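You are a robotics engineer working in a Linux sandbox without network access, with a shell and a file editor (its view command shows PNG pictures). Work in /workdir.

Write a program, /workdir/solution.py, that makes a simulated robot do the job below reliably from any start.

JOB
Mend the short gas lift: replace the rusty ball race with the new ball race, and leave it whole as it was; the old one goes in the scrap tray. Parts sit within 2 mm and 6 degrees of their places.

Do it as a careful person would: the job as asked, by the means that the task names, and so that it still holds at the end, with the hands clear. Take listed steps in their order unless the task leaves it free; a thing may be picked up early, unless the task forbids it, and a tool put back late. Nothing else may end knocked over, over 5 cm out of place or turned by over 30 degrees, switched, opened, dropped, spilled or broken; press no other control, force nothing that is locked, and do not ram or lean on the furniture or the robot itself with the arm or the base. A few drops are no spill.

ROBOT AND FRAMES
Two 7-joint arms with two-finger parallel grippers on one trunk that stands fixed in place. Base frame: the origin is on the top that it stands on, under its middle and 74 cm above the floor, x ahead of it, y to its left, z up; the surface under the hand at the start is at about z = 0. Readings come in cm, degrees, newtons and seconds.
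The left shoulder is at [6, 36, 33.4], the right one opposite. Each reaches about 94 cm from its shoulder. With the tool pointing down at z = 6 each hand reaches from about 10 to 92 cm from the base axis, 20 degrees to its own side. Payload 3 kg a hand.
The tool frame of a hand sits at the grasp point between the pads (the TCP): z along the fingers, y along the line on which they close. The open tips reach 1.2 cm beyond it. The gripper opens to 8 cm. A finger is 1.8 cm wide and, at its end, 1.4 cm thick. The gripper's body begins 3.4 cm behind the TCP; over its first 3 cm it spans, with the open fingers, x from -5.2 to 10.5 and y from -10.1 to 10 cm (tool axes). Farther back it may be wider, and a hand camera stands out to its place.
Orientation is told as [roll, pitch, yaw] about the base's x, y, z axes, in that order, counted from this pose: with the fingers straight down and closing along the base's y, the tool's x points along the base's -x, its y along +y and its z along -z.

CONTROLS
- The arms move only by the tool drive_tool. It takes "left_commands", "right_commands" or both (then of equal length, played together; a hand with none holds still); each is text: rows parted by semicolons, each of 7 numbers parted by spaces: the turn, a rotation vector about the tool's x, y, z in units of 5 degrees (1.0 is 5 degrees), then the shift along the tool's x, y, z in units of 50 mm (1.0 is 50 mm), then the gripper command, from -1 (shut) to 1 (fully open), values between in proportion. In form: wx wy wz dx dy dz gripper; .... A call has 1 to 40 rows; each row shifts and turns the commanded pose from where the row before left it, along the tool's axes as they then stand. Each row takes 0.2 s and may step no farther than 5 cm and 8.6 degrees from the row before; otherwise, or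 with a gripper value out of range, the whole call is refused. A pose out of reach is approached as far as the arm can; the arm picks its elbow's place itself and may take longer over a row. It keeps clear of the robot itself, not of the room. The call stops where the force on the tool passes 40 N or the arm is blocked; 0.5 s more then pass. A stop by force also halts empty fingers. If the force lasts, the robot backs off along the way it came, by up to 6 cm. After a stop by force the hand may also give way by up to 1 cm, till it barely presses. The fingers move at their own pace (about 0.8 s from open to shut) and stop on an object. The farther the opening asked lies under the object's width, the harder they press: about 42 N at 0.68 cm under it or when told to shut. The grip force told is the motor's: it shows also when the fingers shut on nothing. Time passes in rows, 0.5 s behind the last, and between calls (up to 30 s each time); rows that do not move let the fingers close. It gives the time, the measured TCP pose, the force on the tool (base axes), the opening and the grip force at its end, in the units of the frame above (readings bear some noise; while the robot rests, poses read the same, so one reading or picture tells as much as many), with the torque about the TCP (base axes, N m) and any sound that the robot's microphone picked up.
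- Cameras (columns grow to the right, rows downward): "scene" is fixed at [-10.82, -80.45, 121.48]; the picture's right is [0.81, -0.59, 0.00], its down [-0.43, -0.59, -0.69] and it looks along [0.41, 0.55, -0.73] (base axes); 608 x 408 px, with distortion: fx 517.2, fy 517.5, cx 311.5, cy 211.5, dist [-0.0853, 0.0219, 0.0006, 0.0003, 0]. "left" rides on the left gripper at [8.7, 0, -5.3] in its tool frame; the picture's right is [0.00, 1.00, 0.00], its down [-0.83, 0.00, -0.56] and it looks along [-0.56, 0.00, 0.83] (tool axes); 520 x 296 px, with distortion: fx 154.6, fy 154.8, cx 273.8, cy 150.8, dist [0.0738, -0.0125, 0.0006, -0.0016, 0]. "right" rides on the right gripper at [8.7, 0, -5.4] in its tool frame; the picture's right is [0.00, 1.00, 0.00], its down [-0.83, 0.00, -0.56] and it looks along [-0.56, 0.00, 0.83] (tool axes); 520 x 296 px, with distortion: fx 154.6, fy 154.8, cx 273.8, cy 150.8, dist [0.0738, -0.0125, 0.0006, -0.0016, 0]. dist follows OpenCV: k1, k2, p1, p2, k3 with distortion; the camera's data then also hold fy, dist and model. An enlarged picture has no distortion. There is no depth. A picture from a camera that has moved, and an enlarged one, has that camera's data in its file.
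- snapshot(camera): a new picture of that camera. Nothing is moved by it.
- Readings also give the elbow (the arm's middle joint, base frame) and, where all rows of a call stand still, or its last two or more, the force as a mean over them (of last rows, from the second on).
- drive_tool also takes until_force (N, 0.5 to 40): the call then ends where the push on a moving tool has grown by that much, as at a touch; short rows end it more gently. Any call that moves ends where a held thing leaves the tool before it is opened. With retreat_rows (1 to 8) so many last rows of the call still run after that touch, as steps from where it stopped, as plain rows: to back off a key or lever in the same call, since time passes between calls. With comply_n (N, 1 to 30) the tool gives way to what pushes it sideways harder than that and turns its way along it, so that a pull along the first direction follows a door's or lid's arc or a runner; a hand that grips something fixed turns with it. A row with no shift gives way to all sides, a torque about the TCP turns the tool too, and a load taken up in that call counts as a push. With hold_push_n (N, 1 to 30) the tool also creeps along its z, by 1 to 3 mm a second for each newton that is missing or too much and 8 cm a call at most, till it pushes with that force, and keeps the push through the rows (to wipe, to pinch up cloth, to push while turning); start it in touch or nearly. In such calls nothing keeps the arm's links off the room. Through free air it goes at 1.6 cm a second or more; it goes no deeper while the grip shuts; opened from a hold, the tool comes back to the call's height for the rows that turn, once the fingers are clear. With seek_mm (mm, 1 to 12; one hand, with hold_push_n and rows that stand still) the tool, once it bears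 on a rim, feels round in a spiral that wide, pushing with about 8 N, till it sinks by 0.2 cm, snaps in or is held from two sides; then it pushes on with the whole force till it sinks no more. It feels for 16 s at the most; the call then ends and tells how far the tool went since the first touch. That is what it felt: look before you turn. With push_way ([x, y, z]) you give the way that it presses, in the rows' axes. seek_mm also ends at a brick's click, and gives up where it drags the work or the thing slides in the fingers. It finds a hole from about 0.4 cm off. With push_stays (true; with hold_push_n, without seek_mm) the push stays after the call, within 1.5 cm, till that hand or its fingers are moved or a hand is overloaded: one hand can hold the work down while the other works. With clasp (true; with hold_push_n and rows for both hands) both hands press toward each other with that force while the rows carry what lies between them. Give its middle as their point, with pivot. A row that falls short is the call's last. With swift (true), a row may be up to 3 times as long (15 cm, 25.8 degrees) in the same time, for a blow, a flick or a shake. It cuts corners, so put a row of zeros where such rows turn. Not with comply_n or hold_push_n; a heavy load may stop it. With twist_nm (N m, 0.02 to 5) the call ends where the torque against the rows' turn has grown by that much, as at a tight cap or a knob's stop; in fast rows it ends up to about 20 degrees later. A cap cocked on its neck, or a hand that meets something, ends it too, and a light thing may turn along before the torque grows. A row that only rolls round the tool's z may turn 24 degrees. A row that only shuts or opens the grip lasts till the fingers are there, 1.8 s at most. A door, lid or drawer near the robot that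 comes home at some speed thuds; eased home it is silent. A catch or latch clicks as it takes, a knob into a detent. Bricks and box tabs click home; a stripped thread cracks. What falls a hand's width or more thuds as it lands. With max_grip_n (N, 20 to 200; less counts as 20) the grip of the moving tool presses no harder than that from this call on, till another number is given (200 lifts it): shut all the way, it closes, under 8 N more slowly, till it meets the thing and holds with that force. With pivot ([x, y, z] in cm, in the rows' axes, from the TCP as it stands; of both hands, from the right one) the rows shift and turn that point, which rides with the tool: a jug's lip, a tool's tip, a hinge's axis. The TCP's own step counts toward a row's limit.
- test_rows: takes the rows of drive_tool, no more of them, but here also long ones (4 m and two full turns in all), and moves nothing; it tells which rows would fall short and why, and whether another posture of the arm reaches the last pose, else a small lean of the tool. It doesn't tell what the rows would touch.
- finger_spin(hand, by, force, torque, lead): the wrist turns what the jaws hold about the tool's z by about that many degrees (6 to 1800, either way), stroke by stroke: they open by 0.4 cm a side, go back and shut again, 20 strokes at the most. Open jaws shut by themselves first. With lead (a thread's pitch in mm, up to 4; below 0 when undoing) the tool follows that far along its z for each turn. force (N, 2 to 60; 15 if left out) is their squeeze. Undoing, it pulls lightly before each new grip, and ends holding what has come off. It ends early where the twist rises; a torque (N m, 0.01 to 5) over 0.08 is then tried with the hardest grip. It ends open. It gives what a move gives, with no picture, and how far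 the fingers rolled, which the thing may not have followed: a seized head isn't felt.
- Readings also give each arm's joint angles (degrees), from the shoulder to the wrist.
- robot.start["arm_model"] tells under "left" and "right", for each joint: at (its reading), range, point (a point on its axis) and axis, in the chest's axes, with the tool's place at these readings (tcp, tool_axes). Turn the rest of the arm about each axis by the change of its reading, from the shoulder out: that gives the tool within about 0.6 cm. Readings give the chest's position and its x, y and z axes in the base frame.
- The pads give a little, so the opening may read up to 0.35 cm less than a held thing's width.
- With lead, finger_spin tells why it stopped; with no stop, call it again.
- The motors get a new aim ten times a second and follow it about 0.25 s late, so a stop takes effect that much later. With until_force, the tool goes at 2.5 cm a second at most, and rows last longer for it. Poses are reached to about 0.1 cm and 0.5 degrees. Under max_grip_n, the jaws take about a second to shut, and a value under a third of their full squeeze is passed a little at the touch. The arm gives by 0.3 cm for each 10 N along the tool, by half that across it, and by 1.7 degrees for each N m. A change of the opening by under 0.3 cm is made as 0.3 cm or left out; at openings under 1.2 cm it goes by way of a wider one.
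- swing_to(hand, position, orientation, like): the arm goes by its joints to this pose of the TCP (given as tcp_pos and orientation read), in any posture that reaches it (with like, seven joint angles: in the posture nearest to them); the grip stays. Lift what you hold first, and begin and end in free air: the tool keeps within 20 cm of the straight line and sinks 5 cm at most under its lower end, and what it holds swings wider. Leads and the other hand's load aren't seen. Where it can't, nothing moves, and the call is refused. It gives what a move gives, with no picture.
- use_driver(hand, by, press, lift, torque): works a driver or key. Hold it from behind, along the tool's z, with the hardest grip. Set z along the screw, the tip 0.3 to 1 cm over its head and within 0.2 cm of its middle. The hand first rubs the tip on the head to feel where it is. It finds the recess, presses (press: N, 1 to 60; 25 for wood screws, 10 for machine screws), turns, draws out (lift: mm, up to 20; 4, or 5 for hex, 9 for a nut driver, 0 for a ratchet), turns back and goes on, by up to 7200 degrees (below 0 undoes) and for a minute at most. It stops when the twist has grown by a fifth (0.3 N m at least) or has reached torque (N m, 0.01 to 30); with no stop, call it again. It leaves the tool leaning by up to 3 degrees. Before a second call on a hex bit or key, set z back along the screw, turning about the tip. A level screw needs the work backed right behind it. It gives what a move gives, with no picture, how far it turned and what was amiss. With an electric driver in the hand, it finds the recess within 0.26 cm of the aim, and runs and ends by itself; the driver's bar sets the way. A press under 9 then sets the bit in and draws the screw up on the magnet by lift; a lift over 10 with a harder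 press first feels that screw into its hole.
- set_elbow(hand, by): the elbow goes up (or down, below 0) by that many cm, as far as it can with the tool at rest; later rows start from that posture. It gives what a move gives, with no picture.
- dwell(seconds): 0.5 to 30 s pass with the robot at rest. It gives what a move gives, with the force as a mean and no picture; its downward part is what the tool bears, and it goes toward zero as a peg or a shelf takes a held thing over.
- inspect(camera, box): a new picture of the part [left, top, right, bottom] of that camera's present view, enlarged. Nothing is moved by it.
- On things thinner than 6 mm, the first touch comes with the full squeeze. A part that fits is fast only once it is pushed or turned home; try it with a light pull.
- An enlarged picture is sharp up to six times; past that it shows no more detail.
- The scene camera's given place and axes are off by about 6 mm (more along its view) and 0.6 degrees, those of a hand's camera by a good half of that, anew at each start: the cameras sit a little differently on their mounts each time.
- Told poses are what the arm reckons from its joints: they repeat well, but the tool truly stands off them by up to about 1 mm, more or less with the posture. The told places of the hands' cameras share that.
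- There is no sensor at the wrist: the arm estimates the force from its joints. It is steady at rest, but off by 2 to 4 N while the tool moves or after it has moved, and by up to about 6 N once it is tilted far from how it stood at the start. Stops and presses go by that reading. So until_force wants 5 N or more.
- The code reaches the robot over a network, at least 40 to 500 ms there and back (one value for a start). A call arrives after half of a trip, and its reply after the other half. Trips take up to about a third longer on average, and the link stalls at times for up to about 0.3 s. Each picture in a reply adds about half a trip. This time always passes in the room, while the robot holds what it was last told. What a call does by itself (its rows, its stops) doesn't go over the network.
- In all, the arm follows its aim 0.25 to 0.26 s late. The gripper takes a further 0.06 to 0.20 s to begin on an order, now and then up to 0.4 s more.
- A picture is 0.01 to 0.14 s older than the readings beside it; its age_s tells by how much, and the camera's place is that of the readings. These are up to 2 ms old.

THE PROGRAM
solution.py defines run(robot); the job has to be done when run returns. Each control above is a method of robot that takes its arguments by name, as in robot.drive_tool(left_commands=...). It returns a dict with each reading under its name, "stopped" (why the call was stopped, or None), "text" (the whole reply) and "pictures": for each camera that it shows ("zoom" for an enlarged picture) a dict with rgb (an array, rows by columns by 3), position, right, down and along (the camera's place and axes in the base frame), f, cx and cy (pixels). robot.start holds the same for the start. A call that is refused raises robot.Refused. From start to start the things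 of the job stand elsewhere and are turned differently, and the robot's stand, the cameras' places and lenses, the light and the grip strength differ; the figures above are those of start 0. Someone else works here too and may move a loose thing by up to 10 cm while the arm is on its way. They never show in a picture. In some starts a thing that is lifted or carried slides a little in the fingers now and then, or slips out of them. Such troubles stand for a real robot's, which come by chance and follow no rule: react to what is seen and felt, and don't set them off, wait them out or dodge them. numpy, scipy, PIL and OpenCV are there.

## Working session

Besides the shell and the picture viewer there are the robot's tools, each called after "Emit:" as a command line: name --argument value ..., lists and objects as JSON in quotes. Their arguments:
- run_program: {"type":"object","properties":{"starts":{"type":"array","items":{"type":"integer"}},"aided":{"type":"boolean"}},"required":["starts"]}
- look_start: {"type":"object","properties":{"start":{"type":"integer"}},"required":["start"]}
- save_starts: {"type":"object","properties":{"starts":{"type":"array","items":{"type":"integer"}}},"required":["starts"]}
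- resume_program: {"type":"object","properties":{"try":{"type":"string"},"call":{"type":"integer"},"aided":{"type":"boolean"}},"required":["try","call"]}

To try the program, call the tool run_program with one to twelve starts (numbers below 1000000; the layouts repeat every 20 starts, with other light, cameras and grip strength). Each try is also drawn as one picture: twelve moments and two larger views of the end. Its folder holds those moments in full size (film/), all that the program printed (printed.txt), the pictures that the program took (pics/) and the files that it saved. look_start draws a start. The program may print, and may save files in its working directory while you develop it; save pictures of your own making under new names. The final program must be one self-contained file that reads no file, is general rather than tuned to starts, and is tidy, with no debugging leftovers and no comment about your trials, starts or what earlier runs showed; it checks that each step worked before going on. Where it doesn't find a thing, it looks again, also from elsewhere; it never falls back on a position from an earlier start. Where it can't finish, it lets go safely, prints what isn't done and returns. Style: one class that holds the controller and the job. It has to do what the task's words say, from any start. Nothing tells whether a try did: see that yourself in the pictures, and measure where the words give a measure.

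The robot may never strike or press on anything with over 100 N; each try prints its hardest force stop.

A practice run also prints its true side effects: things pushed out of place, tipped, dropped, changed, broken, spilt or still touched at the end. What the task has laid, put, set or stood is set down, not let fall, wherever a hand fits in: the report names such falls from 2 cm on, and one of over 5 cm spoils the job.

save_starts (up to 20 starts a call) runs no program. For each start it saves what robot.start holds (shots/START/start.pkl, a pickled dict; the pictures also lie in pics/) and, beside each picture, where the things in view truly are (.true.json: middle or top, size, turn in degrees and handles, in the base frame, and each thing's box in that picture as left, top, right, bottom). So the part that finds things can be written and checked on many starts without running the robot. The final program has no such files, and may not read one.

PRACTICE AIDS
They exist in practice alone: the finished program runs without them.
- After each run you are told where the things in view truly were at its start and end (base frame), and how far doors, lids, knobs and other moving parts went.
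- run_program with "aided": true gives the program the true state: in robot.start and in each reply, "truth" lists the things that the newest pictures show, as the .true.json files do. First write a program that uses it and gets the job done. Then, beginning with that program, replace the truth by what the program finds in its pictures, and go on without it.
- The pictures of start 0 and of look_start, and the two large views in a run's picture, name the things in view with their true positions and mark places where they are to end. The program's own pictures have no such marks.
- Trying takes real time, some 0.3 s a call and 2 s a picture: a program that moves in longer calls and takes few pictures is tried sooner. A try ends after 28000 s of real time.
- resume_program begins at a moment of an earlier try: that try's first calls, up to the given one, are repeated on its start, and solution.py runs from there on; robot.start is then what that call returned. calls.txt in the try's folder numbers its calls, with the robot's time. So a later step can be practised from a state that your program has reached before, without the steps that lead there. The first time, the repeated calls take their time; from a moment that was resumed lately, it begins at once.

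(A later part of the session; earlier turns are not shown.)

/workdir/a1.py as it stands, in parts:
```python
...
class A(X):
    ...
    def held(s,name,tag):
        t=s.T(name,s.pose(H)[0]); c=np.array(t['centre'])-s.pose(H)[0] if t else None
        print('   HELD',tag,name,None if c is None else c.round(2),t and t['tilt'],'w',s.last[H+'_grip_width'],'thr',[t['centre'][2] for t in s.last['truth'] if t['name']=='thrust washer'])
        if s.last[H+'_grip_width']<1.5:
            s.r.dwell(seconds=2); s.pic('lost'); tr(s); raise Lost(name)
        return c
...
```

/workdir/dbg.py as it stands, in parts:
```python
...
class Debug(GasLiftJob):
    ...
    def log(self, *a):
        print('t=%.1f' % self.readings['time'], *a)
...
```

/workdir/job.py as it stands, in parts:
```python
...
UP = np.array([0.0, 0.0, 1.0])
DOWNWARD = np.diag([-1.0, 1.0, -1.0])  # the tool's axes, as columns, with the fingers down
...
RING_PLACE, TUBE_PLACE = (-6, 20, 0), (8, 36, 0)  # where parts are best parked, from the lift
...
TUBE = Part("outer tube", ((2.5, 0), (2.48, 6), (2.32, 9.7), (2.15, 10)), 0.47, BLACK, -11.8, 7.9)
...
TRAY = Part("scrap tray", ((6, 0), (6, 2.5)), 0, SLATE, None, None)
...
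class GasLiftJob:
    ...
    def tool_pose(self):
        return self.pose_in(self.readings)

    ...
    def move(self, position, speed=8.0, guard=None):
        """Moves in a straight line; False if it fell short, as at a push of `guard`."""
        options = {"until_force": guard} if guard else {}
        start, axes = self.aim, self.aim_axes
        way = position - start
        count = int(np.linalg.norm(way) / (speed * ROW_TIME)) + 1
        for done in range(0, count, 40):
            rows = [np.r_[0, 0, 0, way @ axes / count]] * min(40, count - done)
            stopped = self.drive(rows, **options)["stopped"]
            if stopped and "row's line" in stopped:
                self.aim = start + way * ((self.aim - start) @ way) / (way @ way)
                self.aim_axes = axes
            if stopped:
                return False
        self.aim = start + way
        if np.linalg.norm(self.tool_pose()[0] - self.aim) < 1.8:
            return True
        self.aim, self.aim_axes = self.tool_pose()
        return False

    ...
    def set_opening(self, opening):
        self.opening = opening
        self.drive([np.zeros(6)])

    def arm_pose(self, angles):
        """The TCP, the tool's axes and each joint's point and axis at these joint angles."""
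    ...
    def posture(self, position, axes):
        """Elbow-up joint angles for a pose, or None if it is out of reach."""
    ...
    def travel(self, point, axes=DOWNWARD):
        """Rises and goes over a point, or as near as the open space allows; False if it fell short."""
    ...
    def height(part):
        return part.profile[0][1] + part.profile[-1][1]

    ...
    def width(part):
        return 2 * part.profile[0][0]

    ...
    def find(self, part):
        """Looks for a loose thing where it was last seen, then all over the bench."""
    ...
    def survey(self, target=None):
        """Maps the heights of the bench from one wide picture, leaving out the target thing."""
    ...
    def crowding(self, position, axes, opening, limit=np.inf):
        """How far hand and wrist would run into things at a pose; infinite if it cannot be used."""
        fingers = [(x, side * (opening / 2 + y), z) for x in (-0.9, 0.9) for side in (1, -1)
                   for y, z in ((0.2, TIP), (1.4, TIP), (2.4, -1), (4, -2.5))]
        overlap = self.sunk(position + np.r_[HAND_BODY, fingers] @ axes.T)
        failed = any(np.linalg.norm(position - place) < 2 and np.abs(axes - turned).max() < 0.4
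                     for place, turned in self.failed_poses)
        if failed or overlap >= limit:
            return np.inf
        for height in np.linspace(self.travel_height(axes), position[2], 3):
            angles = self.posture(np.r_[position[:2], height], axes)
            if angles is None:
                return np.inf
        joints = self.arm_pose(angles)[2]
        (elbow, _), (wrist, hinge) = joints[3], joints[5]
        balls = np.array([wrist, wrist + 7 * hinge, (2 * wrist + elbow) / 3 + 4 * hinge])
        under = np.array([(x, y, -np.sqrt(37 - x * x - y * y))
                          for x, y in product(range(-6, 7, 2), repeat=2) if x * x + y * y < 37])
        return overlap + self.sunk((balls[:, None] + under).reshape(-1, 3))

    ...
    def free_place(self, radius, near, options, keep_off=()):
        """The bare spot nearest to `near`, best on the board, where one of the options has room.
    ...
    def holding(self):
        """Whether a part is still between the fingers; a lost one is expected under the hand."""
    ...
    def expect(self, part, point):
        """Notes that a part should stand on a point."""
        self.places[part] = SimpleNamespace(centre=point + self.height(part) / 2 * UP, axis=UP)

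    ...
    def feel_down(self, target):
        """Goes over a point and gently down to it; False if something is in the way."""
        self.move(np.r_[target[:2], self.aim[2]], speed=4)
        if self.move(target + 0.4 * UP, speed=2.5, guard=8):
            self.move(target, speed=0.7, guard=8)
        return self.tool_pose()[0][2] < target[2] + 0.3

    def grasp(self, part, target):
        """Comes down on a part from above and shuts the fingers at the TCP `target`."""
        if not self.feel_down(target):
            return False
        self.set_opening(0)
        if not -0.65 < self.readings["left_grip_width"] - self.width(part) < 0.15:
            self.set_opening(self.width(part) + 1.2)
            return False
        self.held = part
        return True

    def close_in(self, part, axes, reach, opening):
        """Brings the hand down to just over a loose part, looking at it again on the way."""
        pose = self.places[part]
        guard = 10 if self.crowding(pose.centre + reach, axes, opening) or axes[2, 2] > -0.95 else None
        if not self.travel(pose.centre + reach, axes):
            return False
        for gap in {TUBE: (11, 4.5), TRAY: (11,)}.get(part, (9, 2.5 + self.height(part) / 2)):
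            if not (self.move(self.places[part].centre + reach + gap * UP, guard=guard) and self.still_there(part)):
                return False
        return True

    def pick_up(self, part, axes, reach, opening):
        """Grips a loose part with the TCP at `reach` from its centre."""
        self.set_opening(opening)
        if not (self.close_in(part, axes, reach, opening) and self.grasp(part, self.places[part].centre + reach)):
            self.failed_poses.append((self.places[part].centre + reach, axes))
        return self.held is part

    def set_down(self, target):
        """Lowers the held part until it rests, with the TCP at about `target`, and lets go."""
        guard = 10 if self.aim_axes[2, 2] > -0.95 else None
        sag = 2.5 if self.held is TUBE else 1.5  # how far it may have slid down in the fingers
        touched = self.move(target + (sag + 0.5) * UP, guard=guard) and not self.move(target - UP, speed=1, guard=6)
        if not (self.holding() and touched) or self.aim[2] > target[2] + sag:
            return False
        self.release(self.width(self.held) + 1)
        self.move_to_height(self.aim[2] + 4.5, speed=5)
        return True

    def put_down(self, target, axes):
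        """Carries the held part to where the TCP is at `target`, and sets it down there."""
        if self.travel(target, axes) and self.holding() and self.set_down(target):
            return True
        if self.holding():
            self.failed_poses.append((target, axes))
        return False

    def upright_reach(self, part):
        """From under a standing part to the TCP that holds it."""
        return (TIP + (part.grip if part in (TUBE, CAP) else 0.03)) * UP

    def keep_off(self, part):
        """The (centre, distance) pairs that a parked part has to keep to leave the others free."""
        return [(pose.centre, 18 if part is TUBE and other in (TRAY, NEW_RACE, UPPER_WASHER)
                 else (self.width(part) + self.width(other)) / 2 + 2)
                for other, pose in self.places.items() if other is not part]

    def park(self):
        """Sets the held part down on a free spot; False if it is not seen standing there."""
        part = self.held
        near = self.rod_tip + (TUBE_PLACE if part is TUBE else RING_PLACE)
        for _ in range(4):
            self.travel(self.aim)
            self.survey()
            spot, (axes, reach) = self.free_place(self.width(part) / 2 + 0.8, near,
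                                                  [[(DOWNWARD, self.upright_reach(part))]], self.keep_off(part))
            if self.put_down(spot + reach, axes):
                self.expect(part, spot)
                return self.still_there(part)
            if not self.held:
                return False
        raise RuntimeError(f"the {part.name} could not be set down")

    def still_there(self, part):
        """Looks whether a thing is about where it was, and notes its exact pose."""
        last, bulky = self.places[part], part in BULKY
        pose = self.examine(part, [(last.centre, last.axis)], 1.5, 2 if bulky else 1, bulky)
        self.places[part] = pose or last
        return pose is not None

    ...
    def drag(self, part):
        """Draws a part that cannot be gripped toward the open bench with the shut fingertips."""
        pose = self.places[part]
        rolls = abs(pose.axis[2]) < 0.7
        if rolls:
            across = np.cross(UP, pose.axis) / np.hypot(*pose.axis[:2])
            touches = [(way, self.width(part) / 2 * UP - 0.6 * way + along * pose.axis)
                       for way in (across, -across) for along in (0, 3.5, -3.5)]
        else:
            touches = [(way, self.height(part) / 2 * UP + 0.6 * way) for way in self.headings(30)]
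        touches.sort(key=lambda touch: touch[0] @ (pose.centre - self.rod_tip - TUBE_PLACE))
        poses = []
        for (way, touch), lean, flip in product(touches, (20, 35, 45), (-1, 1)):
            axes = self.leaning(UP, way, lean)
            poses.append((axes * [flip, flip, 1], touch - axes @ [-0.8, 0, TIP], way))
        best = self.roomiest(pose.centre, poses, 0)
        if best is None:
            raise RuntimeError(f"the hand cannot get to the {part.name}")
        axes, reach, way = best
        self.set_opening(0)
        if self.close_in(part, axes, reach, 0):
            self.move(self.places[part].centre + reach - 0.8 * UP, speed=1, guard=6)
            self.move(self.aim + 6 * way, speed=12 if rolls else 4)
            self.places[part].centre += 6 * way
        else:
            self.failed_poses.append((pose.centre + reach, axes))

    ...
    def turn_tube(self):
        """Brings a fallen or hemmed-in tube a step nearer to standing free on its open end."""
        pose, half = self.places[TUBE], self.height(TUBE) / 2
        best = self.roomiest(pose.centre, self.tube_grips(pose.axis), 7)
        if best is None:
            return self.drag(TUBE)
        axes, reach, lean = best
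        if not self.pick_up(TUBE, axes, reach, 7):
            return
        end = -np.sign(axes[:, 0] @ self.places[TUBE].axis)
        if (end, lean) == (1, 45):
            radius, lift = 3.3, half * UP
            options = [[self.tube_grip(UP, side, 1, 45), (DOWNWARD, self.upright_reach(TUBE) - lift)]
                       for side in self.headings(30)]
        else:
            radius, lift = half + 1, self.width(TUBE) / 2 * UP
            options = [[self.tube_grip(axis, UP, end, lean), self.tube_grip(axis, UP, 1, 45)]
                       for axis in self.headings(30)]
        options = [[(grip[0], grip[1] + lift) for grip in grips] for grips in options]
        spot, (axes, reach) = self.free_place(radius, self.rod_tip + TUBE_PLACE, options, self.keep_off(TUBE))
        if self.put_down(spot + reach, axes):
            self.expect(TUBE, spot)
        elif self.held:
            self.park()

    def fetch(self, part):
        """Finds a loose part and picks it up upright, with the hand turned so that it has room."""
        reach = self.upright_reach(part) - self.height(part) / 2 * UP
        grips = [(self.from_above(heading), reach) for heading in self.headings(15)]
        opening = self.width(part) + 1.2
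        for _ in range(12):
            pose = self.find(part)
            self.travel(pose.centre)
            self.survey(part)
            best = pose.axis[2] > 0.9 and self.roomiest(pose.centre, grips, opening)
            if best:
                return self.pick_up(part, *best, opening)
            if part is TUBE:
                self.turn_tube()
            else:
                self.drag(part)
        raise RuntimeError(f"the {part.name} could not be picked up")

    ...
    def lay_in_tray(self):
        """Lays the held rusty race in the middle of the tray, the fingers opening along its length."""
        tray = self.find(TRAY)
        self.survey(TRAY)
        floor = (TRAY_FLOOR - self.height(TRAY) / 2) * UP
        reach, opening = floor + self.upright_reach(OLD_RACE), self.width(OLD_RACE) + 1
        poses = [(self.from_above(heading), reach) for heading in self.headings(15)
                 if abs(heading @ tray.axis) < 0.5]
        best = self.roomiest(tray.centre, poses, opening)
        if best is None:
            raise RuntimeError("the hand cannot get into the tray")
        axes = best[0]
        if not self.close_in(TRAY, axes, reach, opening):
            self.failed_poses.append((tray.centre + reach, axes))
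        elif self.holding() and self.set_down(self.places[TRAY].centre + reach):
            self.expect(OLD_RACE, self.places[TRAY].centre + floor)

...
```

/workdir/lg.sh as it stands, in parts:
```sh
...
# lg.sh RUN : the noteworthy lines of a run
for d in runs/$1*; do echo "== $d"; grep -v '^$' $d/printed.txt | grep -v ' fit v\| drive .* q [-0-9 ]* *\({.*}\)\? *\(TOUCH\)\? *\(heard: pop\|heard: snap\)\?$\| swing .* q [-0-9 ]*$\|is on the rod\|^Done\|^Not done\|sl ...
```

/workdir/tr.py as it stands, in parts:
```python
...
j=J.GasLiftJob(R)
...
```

```bash
cd /workdir && for s in 240 241 242 243 245 247; do echo == $s; grep -v '^$' runs/036_start$s/printed.txt | awk '/PLACING/{f=1} f' | grep -v ' drive .* q [-0-9 ]* *\({.*}\)\? *$\| swing .* q [-0-9 ]*$\|nofit\|scan v\|^Not done\|washer' | sed 's/stopped in row [0-9]* (left hand)://; s/; the commanded pose is now the measured one//; s/until_force/uf/' | cut -c1-185 | head -40; done
```

```text
== 240
t=106.4 PLACING leaflet [37.5        -6.51275168 13.        ]
t=109.2 swung False
The outer tube has slipped out of the fingers.
t=133.4 FORCED DROP False
t=137.7   fit v028 outer tube [ 30.54 -11.35   3.82] [-0.315 -0.921  0.229] merit 1.32 met 0.09 ERR [ 0.24  0.05 -0.28] tilt 81
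t=155.2   fit v030 outer tube [ 30.33 -11.47   3.94] [-0.287 -0.938  0.195] merit 1.24 met 0.59 ERR [ 0.03 -0.07 -0.16] tilt 81
t=156.8   fit v031 outer tube [ 30.33 -11.48   4.03] [-0.288 -0.94   0.182] merit 1.36 met 0.78 ERR [ 0.03 -0.08 -0.07] tilt 81
t=179.8 #115 drive [41.04, 16.97, 3.02] [0.0, -0.2, 0.0] F [-0.8, 0.0, -1.4] w 4.8 q 28 19 0 154 -2 7 30 {'uf': 6} TOUCH
t=186.8   fit v034 outer tube [41.05 16.94  2.14] [1.    0.01  0.017] merit 1.52 met 0.32 ERR [ 0.25 -0.06 -0.36] tilt 90
t=209.8   fit v036 outer tube [40.84 16.92  2.47] [ 1.     0.006 -0.013] merit 1.62 met 0.95 ERR [ 0.04 -0.08 -0.03] tilt 90
t=213.1   fit v037 outer tube [40.77 16.9   2.43] [ 1.     0.005 -0.023] merit 1.59 met 0.97 ERR [-0.03 -0.1  -0.07] tilt 90
t=222.1 #139 drive [43.72, 16.94, 15.24] [-0.1, 43.8, 0.6] F [2.3, -0.2, -0.7] w 0.0 q 20 19 0 122 15 82 13   the held thing left the tool
The outer tube has slipped out of the fingers.
t=229.1   fit v040 outer tube [46.69 16.17  1.99] [0.998 0.059 0.03 ] merit 1.52 met 0.14 ERR [ 0.39 -0.03 -0.51] tilt 90
t=253.4   fit v042 outer tube [46.33 16.13  2.45] [ 0.998  0.054 -0.013] merit 1.65 met 0.80 ERR [ 0.03 -0.07 -0.05] tilt 90
t=256.6   fit v043 outer tube [46.3  16.14  2.47] [ 0.998  0.055 -0.015] merit 1.62 met 0.97 ERR [ 0.   -0.06 -0.03] tilt 90
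t=270.4 #164 swing [42.42, 17.99, 44.62] [0.1, 1.4, -84.5] F [-1.1, -0.2, 0.0] w 0.9 q 18 -28 7 129 2 79 -60  stopped (left hand): the held thing left the tool heard: thud
The outer tube has slipped out of the fingers.
t=275.2   fit v046 outer tube [41.88  1.62  4.38] [-0.039  0.993  0.109] merit 1.38 met 0.15 ERR [-0.42  0.72  0.98] tilt 90
t=298.3   fit v048 outer tube [42.31  0.83  3.21] [0.007 0.997 0.075] merit 1.34 met 0.55 ERR [ 0.01 -0.07 -0.19] tilt 90
t=302.2   fit v049 outer tube [42.3   0.82  3.38] [0.017 1.    0.002] merit 1.55 met 0.89 ERR [ 0.   -0.08 -0.02] tilt 90
t=338.5 #189 drive [41.55, 17.05, 10.9] [0.5, -45.1, 179.3] F [1.6, -0.3, 0.5] w 4.95 q 19 22 3 125 14 76 -168 {'uf': 6} TOUCH
Stopping, as the outer tube could not be set down.
t=449.5 #239 drive [40.07, 21.01, 3.54] [0.0, -0.1, -0.2] F [0.4, -1.2, 0.5] w 4.91 q 23 16 0 159 -1 6 24 {'uf': 6} TOUCH
== 241
t=110.3 PLACING left [49.68869129 30.         10.        ]
t=115.6 #85 swing [48.03, 28.89, 36.7] [-1.1, 61.4, -1.5] F [2.8, 0.9, -2.8] w 4.8 q 7 18 -1 94 7 129 6  stopped (left hand): the arm was blocked (hand on something outside)
t=115.6 swung False
t=125.2 #86 drive [48.12, 29.68, 17.31] [-1.1, 61.4, -1.5] F [4.4, 0.6, -1.8] w 4.8 q 7 31 -1 104 6 106 3 {'uf': 10}  the arm was blocked (hand on something outside)
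t=126.4 #87 drive [48.27, 41.73, 17.27] [-1.3, 61.5, -1.6] F [4.0, 0.2, 0.2] w 7.99 q 0 31 -6 104 -3 106 -7   heard: thud
The outer tube has slipped out of the fingers.
t=134.0 FORCED DROP False
t=144.4   fit v028 outer tube [56.03 48.31  2.12] [0.999 0.029 0.018] merit 1.59 met 0.13 ERR [ 0.33  0.21 -0.38] tilt 90
t=170.6   fit v030 outer tube [55.95 48.17  1.72] [ 0.999  0.038 -0.   ] merit 1.57 met 0.82 ERR [ 0.25  0.07 -0.78] tilt 90
t=174.4   fit v031 outer tube [55.97 48.22  1.95] [ 0.999  0.037 -0.002] merit 1.57 met 0.78 ERR [ 0.27  0.12 -0.55] tilt 90
t=178.2 #111 drive [55.92, 48.1, 2.83] [19.8, -0.9, 1.9] F [0.4, -0.1, 3.0] w 6.96 q 0 29 -12 132 -42 21 31 {'uf': 8} TOUCH
t=183.8   fit v032 outer tube [55.87 48.13  2.29] [0.999 0.038 0.002] merit 1.57 met 0.89 ERR [ 0.17  0.03 -0.21] tilt 90
t=197.8 #122 drive [56.14, 47.35, 14.69] [-4.3, 0.8, -177.7] F [0.0, -0.5, -0.5] w 6.96 q -1 11 -10 136 -4 32 -186   the force on the tool passed its limit at 40 N (the readings are fro
t=205.9   fit v034 outer tube [55.86 48.24  2.3 ] [0.999 0.04  0.002] merit 1.59 met 0.91 ERR [ 0.16  0.14 -0.2 ] tilt 90
t=221.4 #133 drive [52.03, 43.84, 23.39] [27.0, 41.4, 21.2] F [1.8, 1.9, 0.4] w 6.96 q 0 21 -3 106 -14 99 11 {'uf': 10}  the arm was blocked (hand on something outside)
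t=226.1   fit v036 outer tube [55.88 48.27  2.26] [0.999 0.039 0.004] merit 1.59 met 0.89 ERR [ 0.18  0.17 -0.24] tilt 90
t=227.7 DRAG outer tube
t=243.9   fit v038 outer tube [55.67 48.04  2.38] [0.999 0.043 0.003] merit 1.68 met 0.92 ERR [-0.03 -0.06 -0.12] tilt 90
t=247.5   fit v039 outer tube [55.6  48.06  2.4 ] [ 0.999  0.042 -0.005] merit 1.42 met 0.79 ERR [-0.1  -0.04 -0.1 ] tilt 90
t=253.6 #148 drive [55.62, 48.88, 6.31] [0.2, 20.0, -87.6] F [0.4, -0.6, 1.8] w 0.0 q 0 24 -12 134 -38 24 -64 {'uf': 6} TOUCH
t=262.5   fit v042 outer tube [56.01 46.78  2.15] [0.999 0.037 0.01 ] merit 1.53 met 0.11 ERR [ 0.11  0.08 -0.35] tilt 90
t=270.8 DRAG outer tube
t=286.2   fit v044 outer tube [55.73 46.62  2.38] [0.999 0.044 0.002] merit 1.66 met 0.91 ERR [-0.17 -0.08 -0.12] tilt 90
t=289.7   fit v045 outer tube [55.72 46.65  2.41] [ 0.999  0.043 -0.001] merit 1.41 met 0.79 ERR [-0.18 -0.05 -0.09] tilt 90
t=295.8 #167 drive [55.75, 47.54, 6.3] [0.0, 19.8, -87.9] F [1.0, -0.1, 2.1] w 0.0 q -1 24 -10 134 -39 26 -62 {'uf': 6} TOUCH
t=304.9   fit v048 outer tube [56.18 43.24  2.12] [0.999 0.047 0.013] merit 1.57 met 0.37 ERR [ 0.18  0.04 -0.38] tilt 90
t=326.1 #182 drive [53.79, 40.97, 22.97] [0.1, 44.1, 2.6] F [2.9, 1.0, -0.5] w 6.96 q -3 23 -3 102 -1 99 -3 {'uf': 10}  the arm was blocked (hand on something outside)
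t=330.8   fit v050 outer tube [56.19 43.21  2.21] [0.999 0.048 0.004] merit 1.60 met 0.90 ERR [ 0.19  0.01 -0.29] tilt 90
t=336.6   fit v052 outer tube [56.1  43.23  2.34] [0.999 0.049 0.01 ] merit 1.55 met 0.81 ERR [ 0.1   0.03 -0.16] tilt 90
t=338.5   fit v053 outer tube [56.21 43.16  1.9 ] [ 0.999  0.047 -0.002] merit 1.60 met 0.85 ERR [ 0.21 -0.04 -0.6 ] tilt 90
t=362.5 #203 drive [46.56, 26.5, 2.48] [0.1, 0.1, 30.1] F [1.7, 0.4, -0.8] w 4.87 q 12 21 0 150 -1 9 44 {'uf': 6} TOUCH
t=371.9   fit v056 outer tube [46.04 27.23  2.29] [0.863 0.505 0.006] merit 1.59 met 0.18 ERR [ 0.14  0.13 -0.21] tilt 90
t=395.1   fit v058 outer tube [45.87 27.17  2.35] [ 0.865  0.5   -0.023] merit 1.67 met 0.95 ERR [-0.03  0.07 -0.15] tilt 90
t=398.7   fit v059 outer tube [45.87 27.13  2.36] [ 0.866  0.5   -0.02 ] merit 1.72 met 0.96 ERR [-0.03  0.03 -0.14] tilt 90
t=432.6 #231 drive [36.05, 21.5, 8.07] [-0.4, -45.1, -89.9] F [2.0, -0.2, -2.1] w 4.68 q 14 5 -2 162 88 44 -161 {'uf': 6} TOUCH
t=442.7   fit v060 outer tube [36.26 21.19  4.59] [ 0.002 -0.005  1.   ] merit 1.46 met 0.77 ERR [ 0.26  0.09 -0.41] tilt 0
t=447.0   fit v062 outer tube [36.14 21.16  4.87] [ 0.001 -0.003  1.   ] merit 1.44 met 0.80 ERR [ 0.14  0.06 -0.13] tilt 0
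t=448.7   fit v063 outer tube [36.23 21.18  4.89] [-0.026 -0.013  1.   ] merit 1.46 met 0.80 ERR [ 0.23  0.08 -0.11] tilt 0
t=467.9 #254 drive [40.01, 25.5, 9.0] [-0.1, 0.2, -0.1] F [0.2, 0.3, -1.5] w 4.68 q 16 2 2 164 0 15 17 {'uf': 6} TOUCH
t=470.5   fit v065 outer tube [39.83 25.5   4.91] [-0.001 -0.003  1.   ] merit 1.52 met 0.80 ERR [ 0.03 -0.   -0.09] tilt 0
== 242
t=115.4 PLACING leaflet [37.5       -6.4861119 13.       ]
t=118.4 swung False
The outer tube has slipped out of the fingers.
t=143.0 FORCED DROP False
t=148.3   fit v028 outer tube [ 30.78 -13.58   3.55] [ 0.18  -0.962  0.207] merit 1.24 met 0.10 ERR [ 0.48  0.12 -0.85] tilt 78
t=166.3   fit v030 outer tube [ 30.37 -13.74   4.22] [ 0.188 -0.956  0.224] merit 1.36 met 0.29 ERR [ 0.07 -0.04 -0.18] tilt 78
t=168.2   fit v031 outer tube [ 30.34 -13.88   3.95] [ 0.179 -0.958  0.226] merit 1.31 met 0.76 ERR [ 0.04 -0.18 -0.45] tilt 78
t=191.4 #115 drive [41.04, 16.95, 2.58] [0.0, -0.1, 0.1] F [-1.2, -1.1, -1.8] w 4.82 q 27 20 1 154 -3 7 31 {'uf': 6} TOUCH
t=198.6   fit v034 outer tube [41.31 17.15  2.18] [ 1.    -0.     0.025] merit 1.47 met 0.23 ERR [ 0.31 -0.05 -0.32] tilt 90
t=223.7   fit v036 outer tube [41.04 17.14  2.46] [ 1.    -0.004 -0.011] merit 1.60 met 0.79 ERR [ 0.04 -0.06 -0.04] tilt 90
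t=227.2   fit v037 outer tube [41.   17.16  2.46] [ 1.    -0.005 -0.024] merit 1.53 met 0.94 ERR [-0.   -0.04 -0.04] tilt 90
t=261.9 #142 drive [50.12, 11.45, 7.98] [-0.2, -44.9, -179.9] F [-2.4, -3.0, -0.4] w 4.7 q 22 39 1 101 15 83 -165 {'uf': 6} TOUCH
t=273.4   fit v038 outer tube [49.97 11.45  4.74] [-0.004 -0.005  1.   ] merit 1.36 met 0.66 ERR [ 0.37  0.05 -0.26] tilt 0
t=278.4   fit v040 outer tube [49.81 11.45  4.88] [-0.005 -0.005  1.   ] merit 1.47 met 0.90 ERR [ 0.21  0.05 -0.12] tilt 0
t=280.1   fit v041 outer tube [49.75 11.45  4.96] [-0.007 -0.006  1.   ] merit 1.48 met 0.89 ERR [ 0.15  0.05 -0.04] tilt 0
t=299.3 #165 drive [40.97, 16.98, 9.05] [0.1, -0.1, 0.0] F [-1.1, -2.1, -0.7] w 4.73 q 27 6 1 156 -1 17 29 {'uf': 6} TOUCH
t=301.9   fit v043 outer tube [40.97 16.97  4.97] [-0.006 -0.003  1.   ] merit 1.38 met 0.83 ERR [ 0.07 -0.03 -0.03] tilt 0
Stopping, as the practice ends here.
== 243
t=119.7 PLACING leaflet [37.5        -6.46777065 13.        ]
t=122.0 swung False
The outer tube has slipped out of the fingers.
t=146.1 FORCED DROP False
t=151.2   fit v028 outer tube [27.66 -9.94  3.28] [-0.046 -0.999 -0.005] merit 1.45 met 0.07 ERR [ 0.16 -0.04 -0.12] tilt 90
t=169.3   fit v030 outer tube [ 27.54 -10.14   3.22] [-0.045 -0.999  0.015] merit 1.49 met 0.82 ERR [ 0.04 -0.24 -0.18] tilt 90
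t=171.5   fit v031 outer tube [ 27.53 -10.15   3.26] [-0.046 -0.999  0.025] merit 1.48 met 0.85 ERR [ 0.03 -0.25 -0.14] tilt 90
t=195.2 #115 drive [41.02, 17.04, 2.83] [0.0, -0.1, 0.0] F [1.7, 0.1, -0.5] w 4.8 q 27 19 1 154 -3 7 31 {'uf': 6} TOUCH
t=202.6   fit v034 outer tube [41.07 16.72  2.16] [1.    0.009 0.021] merit 1.57 met 0.24 ERR [ 0.27 -0.08 -0.34] tilt 90
t=227.4   fit v036 outer tube [40.8  16.74  2.44] [ 1.     0.005 -0.014] merit 1.68 met 0.79 ERR [-0.   -0.06 -0.06] tilt 90
t=231.0   fit v037 outer tube [40.77 16.73  2.41] [ 1.     0.005 -0.024] merit 1.67 met 0.98 ERR [-0.03 -0.07 -0.09] tilt 90
t=266.7 #142 drive [50.04, 10.96, 8.12] [-0.4, -45.0, -179.4] F [-0.1, -0.3, -0.1] w 4.71 q 22 39 2 101 16 83 -164 {'uf': 6} TOUCH
t=278.2   fit v038 outer tube [49.92 11.01  4.74] [-0.001 -0.004  1.   ] merit 1.47 met 0.66 ERR [ 0.22  0.01 -0.26] tilt 0
t=283.2   fit v040 outer tube [49.8  11.01  4.82] [-0.002 -0.004  1.   ] merit 1.61 met 0.91 ERR [ 0.1   0.01 -0.18] tilt 0
t=285.3   fit v041 outer tube [49.76 11.01  4.92] [-0.004 -0.006  1.   ] merit 1.62 met 0.91 ERR [ 0.06  0.01 -0.08] tilt 0
t=305.1 #165 drive [40.99, 17.0, 9.05] [0.0, -0.1, 0.0] F [0.6, -0.8, 0.9] w 4.71 q 27 6 1 156 0 17 29 {'uf': 6} TOUCH
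t=307.9   fit v043 outer tube [41.04 17.01  4.92] [-0.003 -0.004  1.   ] merit 1.52 met 0.85 ERR [ 0.04  0.01 -0.08] tilt 0
Stopping, as the practice ends here.
== 245
t=145.7 PLACING left [45.80701232 30.         10.        ]
t=151.8 swung True
The outer tube has slipped out of the fingers.
t=175.2 FORCED DROP False
t=187.7   fit v028 outer tube [50.6  51.01  1.82] [0.996 0.076 0.039] merit 1.50 met 0.11 ERR [ 0.5   0.31 -0.68] tilt 90
t=204.1   fit v030 outer tube [50.31 50.68  1.83] [0.995 0.098 0.005] merit 1.50 met 0.47 ERR [ 0.21 -0.02 -0.67] tilt 90
t=207.1   fit v031 outer tube [50.31 50.68  1.96] [0.996 0.093 0.003] merit 1.49 met 0.77 ERR [ 0.21 -0.02 -0.54] tilt 90
t=232.7 #116 drive [43.49, 33.45, 2.4] [0.2, -0.3, 0.1] F [0.0, 0.6, -0.5] w 4.87 q 4 18 0 158 -2 4 6 {'uf': 6} TOUCH
t=242.1   fit v034 outer tube [43.55 33.64  2.14] [1.    0.005 0.022] merit 1.58 met 0.33 ERR [ 0.35 -0.06 -0.36] tilt 90
t=270.3   fit v036 outer tube [43.22 33.69  2.36] [ 1.     0.003 -0.01 ] merit 1.65 met 0.78 ERR [ 0.02 -0.01 -0.14] tilt 90
t=274.8   fit v037 outer tube [43.17 33.66  2.34] [ 1.     0.    -0.021] merit 1.64 met 0.97 ERR [-0.03 -0.04 -0.16] tilt 90
t=295.8 #141 swing [46.08, 33.04, 44.42] [-0.1, -4.8, -99.7] F [-0.5, -0.1, 1.1] w 0.0 q 3 -28 -1 130 4 79 -98  stopped (left hand): the held thing left the tool heard: thud
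The outer tube has slipped out of the fingers.
t=303.2   fit v040 outer tube [48.6  26.85  2.33] [-0.104 -0.995  0.01 ] merit 1.35 met 0.07 ERR [ 0.3  -0.05 -0.17] tilt 90
t=332.3   fit v042 outer tube [48.32 26.79  2.35] [-0.091 -0.996 -0.019] merit 1.57 met 0.81 ERR [ 0.02 -0.11 -0.15] tilt 90
t=336.8   fit v043 outer tube [48.29 26.87  2.32] [-0.093 -0.995 -0.033] merit 1.63 met 0.97 ERR [-0.01 -0.03 -0.18] tilt 90
t=349.2 #163 drive [47.94, 24.0, 25.79] [-0.2, 44.4, -96.2] F [-0.9, 0.3, -1.3] w 0.5 q 31 -2 0 135 -41 74 -44   the held thing left the tool heard: thud
The outer tube has slipped out of the fingers.
t=356.4   fit v044 outer tube [48.54 25.69  4.62] [-0.001 -0.003  1.   ] merit 1.35 met 0.09 ERR [ 0.34  0.09 -0.38] tilt 0
t=363.7   fit v046 outer tube [48.43 25.68  4.82] [-0.002 -0.004  1.   ] merit 1.61 met 0.93 ERR [ 0.23  0.08 -0.18] tilt 0
t=366.3   fit v047 outer tube [48.36 25.66  4.86] [-0.004 -0.004  1.   ] merit 1.53 met 0.86 ERR [ 0.16  0.06 -0.14] tilt 0
t=390.0 #185 drive [41.07, 20.99, 9.04] [0.1, 0.0, 0.1] F [-0.1, 1.2, -1.1] w 4.79 q 22 4 1 159 -1 16 24 {'uf': 6} TOUCH
t=393.4   fit v049 outer tube [41.04 20.97  4.9 ] [-0.004 -0.     1.   ] merit 1.41 met 0.80 ERR [ 0.14 -0.03 -0.1 ] tilt 0
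Stopping, as the practice ends here.
== 247
t=130.7 PLACING left [49.12084129 30.         10.        ]
t=136.4 #85 swing [48.94, 29.31, 36.29] [-0.5, 63.4, -0.6] F [-1.9, 0.6, -5.1] w 4.79 q 5 21 0 91 7 131 7  stopped (left hand): the arm was blocked (hand on something outside)
t=136.4 swung False
t=137.8 #86 drive [48.97, 29.4, 35.9] [-0.5, 63.1, -0.5] F [-1.7, 1.0, -3.8] w 4.79 q 5 21 0 91 6 131 7 {'uf': 10}  the arm was blocked (hand on something outside)
t=139.4 #87 drive [49.01, 41.06, 35.97] [-0.8, 62.9, -0.7] F [-1.0, 1.2, -2.9] w 8.02 q -2 21 -3 91 -4 131 -6   the arm was blocked heard: thud, thud
t=143.1 #88 drive [49.04, 38.11, 41.89] [-0.8, 62.9, -0.6] F [-1.9, 2.3, -3.4] w 0.0 q 0 19 -2 85 -2 139 -3 {'uf': 15}  the arm was blocked (hand on something outside)
The outer tube has slipped out of the fingers.
t=145.1 FORCED DROP False
t=146.5 #91 swing [49.57, 36.75, 41.4] [4.8, 60.5, 3.3] F [-1.4, 1.7, -1.9] w 0.0 q 2 19 -2 86 -2 136 -1  stopped (left hand): the arm was blocked
t=152.4   fit v028 outer tube [60.95 40.27  4.97] [ 0.987  0.008 -0.163] merit 1.20 met 0.51 ERR [-1.45  0.07  2.47] tilt 90
t=168.4   fit v030 outer tube [62.48 40.28  2.88] [ 1.     0.01  -0.004] merit 1.16 met 0.33 ERR [0.08 0.08 0.38] tilt 90
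t=171.2   fit v031 outer tube [62.42 40.23  2.46] [-0.999 -0.046 -0.007] merit 1.45 met 0.62 ERR [ 0.02  0.03 -0.04] tilt 90
t=196.3 #114 drive [50.5, 24.04, 2.9] [-0.1, 0.1, -59.9] F [-1.5, -0.6, -1.5] w 4.9 q 14 24 1 143 -2 14 -44 {'uf': 6} TOUCH
t=207.8   fit v034 outer tube [52.37 24.84  2.37] [-0.512  0.859  0.003] merit 1.38 met 0.09 ERR [ 0.07 -0.06 -0.13] tilt 90
t=234.7   fit v036 outer tube [52.37 24.82  2.49] [-0.505  0.863 -0.019] merit 1.68 met 0.95 ERR [ 0.07 -0.08 -0.01] tilt 90
t=238.8   fit v037 outer tube [52.38 24.81  2.5 ] [-0.506  0.862 -0.028] merit 1.67 met 0.95 ERR [ 0.08 -0.09  0.  ] tilt 90
t=277.0 #142 drive [43.53, 21.22, 7.96] [-0.2, -45.0, -150.1] F [-0.8, 1.1, -1.2] w 4.71 q 9 23 1 130 29 67 -161 {'uf': 6} TOUCH
t=289.0   fit v038 outer tube [42.99 20.95  4.7 ] [ 0.001 -0.005  1.   ] merit 1.53 met 0.83 ERR [ 0.09  0.05 -0.3 ] tilt 0
t=294.9   fit v040 outer tube [42.94 20.96  4.83] [ 0.003 -0.006  1.   ] merit 1.53 met 0.85 ERR [ 0.04  0.06 -0.17] tilt 0
t=297.1   fit v041 outer tube [43.   20.99  4.93] [-0.02  -0.012  1.   ] merit 1.51 met 0.83 ERR [ 0.1   0.09 -0.07] tilt 0
t=318.2 #165 drive [40.99, 21.51, 9.13] [0.2, 0.0, -0.2] F [-1.8, 0.0, -1.3] w 4.71 q 20 4 2 160 -1 16 23 {'uf': 6} TOUCH
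t=321.2   fit v043 outer tube [40.9  21.55  4.94] [-0.    -0.002  1.   ] merit 1.51 met 0.85 ERR [-0.    0.05 -0.06] tilt 0
Stopping, as the practice ends here.
```

```bash
cd /workdir && python3 - <<'E'
import pickle,numpy as np,job as J
from tr import j
np.set_printoptions(suppress=True,precision=1)
a=j.posture(np.array([40,10,10.]),J.DOWNWARD); tcp,ax,js=j.arm_pose(a)
for p,x in js: print(p-tcp,x)
E
python3 - <<'E'
s=open('/workdir/job.py').read()
def rep(a,b,n=1):
    global s
    assert s.count(a)==n,(a,s.count(a))
    s=s.replace(a,b)
rep('''        balls = np.array([wrist, wrist + 7 * hinge, (2 * wrist + elbow) / 3 + 4 * hinge])
''','''        balls = np.array([position - 28 * axes[:, 2], wrist, wrist + 7 * hinge,
                          (2 * wrist + elbow) / 3 + 4 * hinge])
''')
rep('''        """Goes over a point and gently down to it; False if something is in the way."""
        self.move(np.r_[target[:2], self.aim[2]], speed=4)
        if self.move(target + 0.4 * UP, speed=2.5, guard=8):
            self.move(target, speed=0.7, guard=8)
        return self.tool_pose()[0][2] < target[2] + 0.3
''','''        """Goes over a point and gently down to it; gives how far short of it the hand stopped."""
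        self.move(np.r_[target[:2], self.aim[2]], speed=4)
        if self.move(target + 0.4 * UP, speed=2.5, guard=8):
            self.move(target, speed=0.7, guard=8)
        return self.tool_pose()[0][2] - target[2]
''')
rep('''        if not self.feel_down(target):
            return False
''','''        if self.feel_down(target) > (0.8 if part is TUBE else 0.3):
            return False
''')
rep('''    def close_in(self, part, axes, reach, opening):
        """Brings the hand down to just over a loose part, looking at it again on the way."""
        pose = self.places[part]
        guard = 10 if self.crowding(pose.centre + reach, axes, opening) or axes[2, 2] > -0.95 else None
        if not self.travel(pose.centre + reach, axes):
            return False
        for gap in {TUBE: (11, 4.5), TRAY: (11,)}.get(part, (9, 2.5 + self.height(part) / 2)):
            if not (self.move(self.places[part].centre + reach + gap * UP, guard=guard) and self.still_there(part)):
                return False
        return True
''','''    def close_in(self, part, axes, reach):
        """Brings the hand down to just over a loose part, looking at it again on the way."""
        gaps = {TUBE: (11, 4.5), TRAY: (11,)}.get(part, (9, 2.5 + self.height(part) / 2))
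        return self.travel(self.places[part].centre + reach, axes) and all(
            self.move(self.places[part].centre + reach + gap * UP, guard=10) and self.still_there(part)
            for gap in gaps)
''')
rep('self.close_in(part, axes, reach, opening)','self.close_in(part, axes, reach)')
rep('self.close_in(part, axes, reach, 0)','self.close_in(part, axes, reach)')
rep('self.close_in(TRAY, axes, reach, opening)','self.close_in(TRAY, axes, reach)')
rep('sag = 2.5 if self.held is TUBE','sag = 3.5 if self.held is TUBE')
a=s.index('    def put_down(self, target, axes):'); b=s.index('    def upright_reach(self, part):')
s=s[:a]+s[b:]
a=s.index('    def park(self):'); b=s.index('    def still_there(self, part):')
s=s[:a]+'''    def put_away(self, radius, options):
        """Carries the held part to a free spot and sets it down there; False if that failed."""
        part = self.held
        near = self.rod_tip + (TUBE_PLACE if part is TUBE else RING_PLACE)
        spot, (axes, reach) = self.free_place(radius, near, options, self.keep_off(part))
        if self.travel(spot + reach, axes) and self.holding() and self.set_down(spot + reach):
            self.expect(part, spot)
            return True
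        if self.holding():
            self.failed_poses.append((spot + reach, axes))
        return False

    def park(self):
        """Stands the held part on a free spot; False if it is not seen standing there."""
        part = self.held
        for _ in range(4):
            self.travel(self.aim)
            self.survey()
            if self.put_away(self.width(part) / 2 + 0.8, [[(DOWNWARD, self.upright_reach(part))]]):
                return self.still_there(part)
            if not self.held:
                return False
        raise RuntimeError(f"the {part.name} could not be set down")

'''+s[b:]
rep('''        spot, (axes, reach) = self.free_place(radius, self.rod_tip + TUBE_PLACE, options, self.keep_off(TUBE))
        if self.put_down(spot + reach, axes):
            self.expect(TUBE, spot)
        elif self.held:
            self.park()
''','''        if not any(self.put_away(radius, options) or not self.held for _ in range(4)):
            raise RuntimeError(f"the {TUBE.name} could not be set down")
''')
rep('''        for _ in range(12):
            pose = self.find(part)''','''        for _ in range(16):
            pose = self.find(part)''')
open('/workdir/job.py','w').write(s)
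E
grep -n "put_down\|close_in\|feel_down" job.py
```

```text
[-34.   26.   23.4] [ 0.  0. -1.]
[-34.   26.   23.4] [0.6 0.8 0. ]
[-30.6  23.4  54.7] [-0.1  0.1 -1. ]
[-24.1  18.4  53.6] [0.6 0.8 0. ]
[-7.   5.3 20.7] [-0.3  0.2  0.9]
[-7.   5.3 20.7] [0.6 0.8 0. ]
[ 0.  0. 10.] [-0. -0.  1.]
715:    def feel_down(self, target):
724:        if self.feel_down(target) > (0.8 if part is TUBE else 0.3):
733:    def close_in(self, part, axes, reach):
743:        if not (self.close_in(part, axes, reach) and self.grasp(part, self.places[part].centre + reach)):
831:        if self.close_in(part, axes, reach):
919:            self.feel_down(self.seated(LOWER_WASHER) + TIP * UP)
1037:        if not self.close_in(TRAY, axes, reach):
```

```bash
cd /workdir && sed -i 's/position - 28 \* axes/position - 26 * axes/' job.py && cat > stress3.py <<'E'


# ---- forced drops of rings near the lift and over the tray, to practise recovery (never part of the final program) ----
MAX_DROPS = 2; CHANCE = 0.25
class Near(Debug):
    drops = 0
    def call(self, control, **k):
        if not hasattr(self, 'rng'): self.rng = np.random.default_rng(int(self.robot.start['pictures']['scene']['rgb'].sum()))
        if self.held and self.held is not TUBE and self.drops < MAX_DROPS and control == 'swing_to' and self.readings['left_grip_width'] > 1 and self.rng.random() < CHANCE:
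            goal = np.array(k['position']); here = self.aim
            far = max((goal, here), key=lambda p: np.linalg.norm((p - self.rod_tip)[:2]))
            out = (far - self.rod_tip) * [1, 1, 0]
            if np.linalg.norm(out) > 10 and np.allclose(self.aim_axes, DOWNWARD, atol=0.05) and here[2] < 30:
                at = np.r_[self.rod_tip[:2], here[2]] + out / np.linalg.norm(out) * self.rng.uniform(1.0, 8)
                self.drops += 1; held = self.held; self.held = None
                self.move(at, speed=12); self.set_opening(self.width(held) + 0.8); self.log('FORCED DROP', held.name, self.readings['left_tcp_pos'])
                self.set_opening(0); self.held = held
                return dict(stopped='the held thing left the tool')
        return super().call(control, **k)
def run(robot):
    try:
        Near(robot).run()
    except Exception:
        import traceback; print(traceback.format_exc())
    print('\n' * 2600)
E
cat job.py dbg.py stress3.py > solution.py; python3 -c "import solution"
```

```text
(no output)
```

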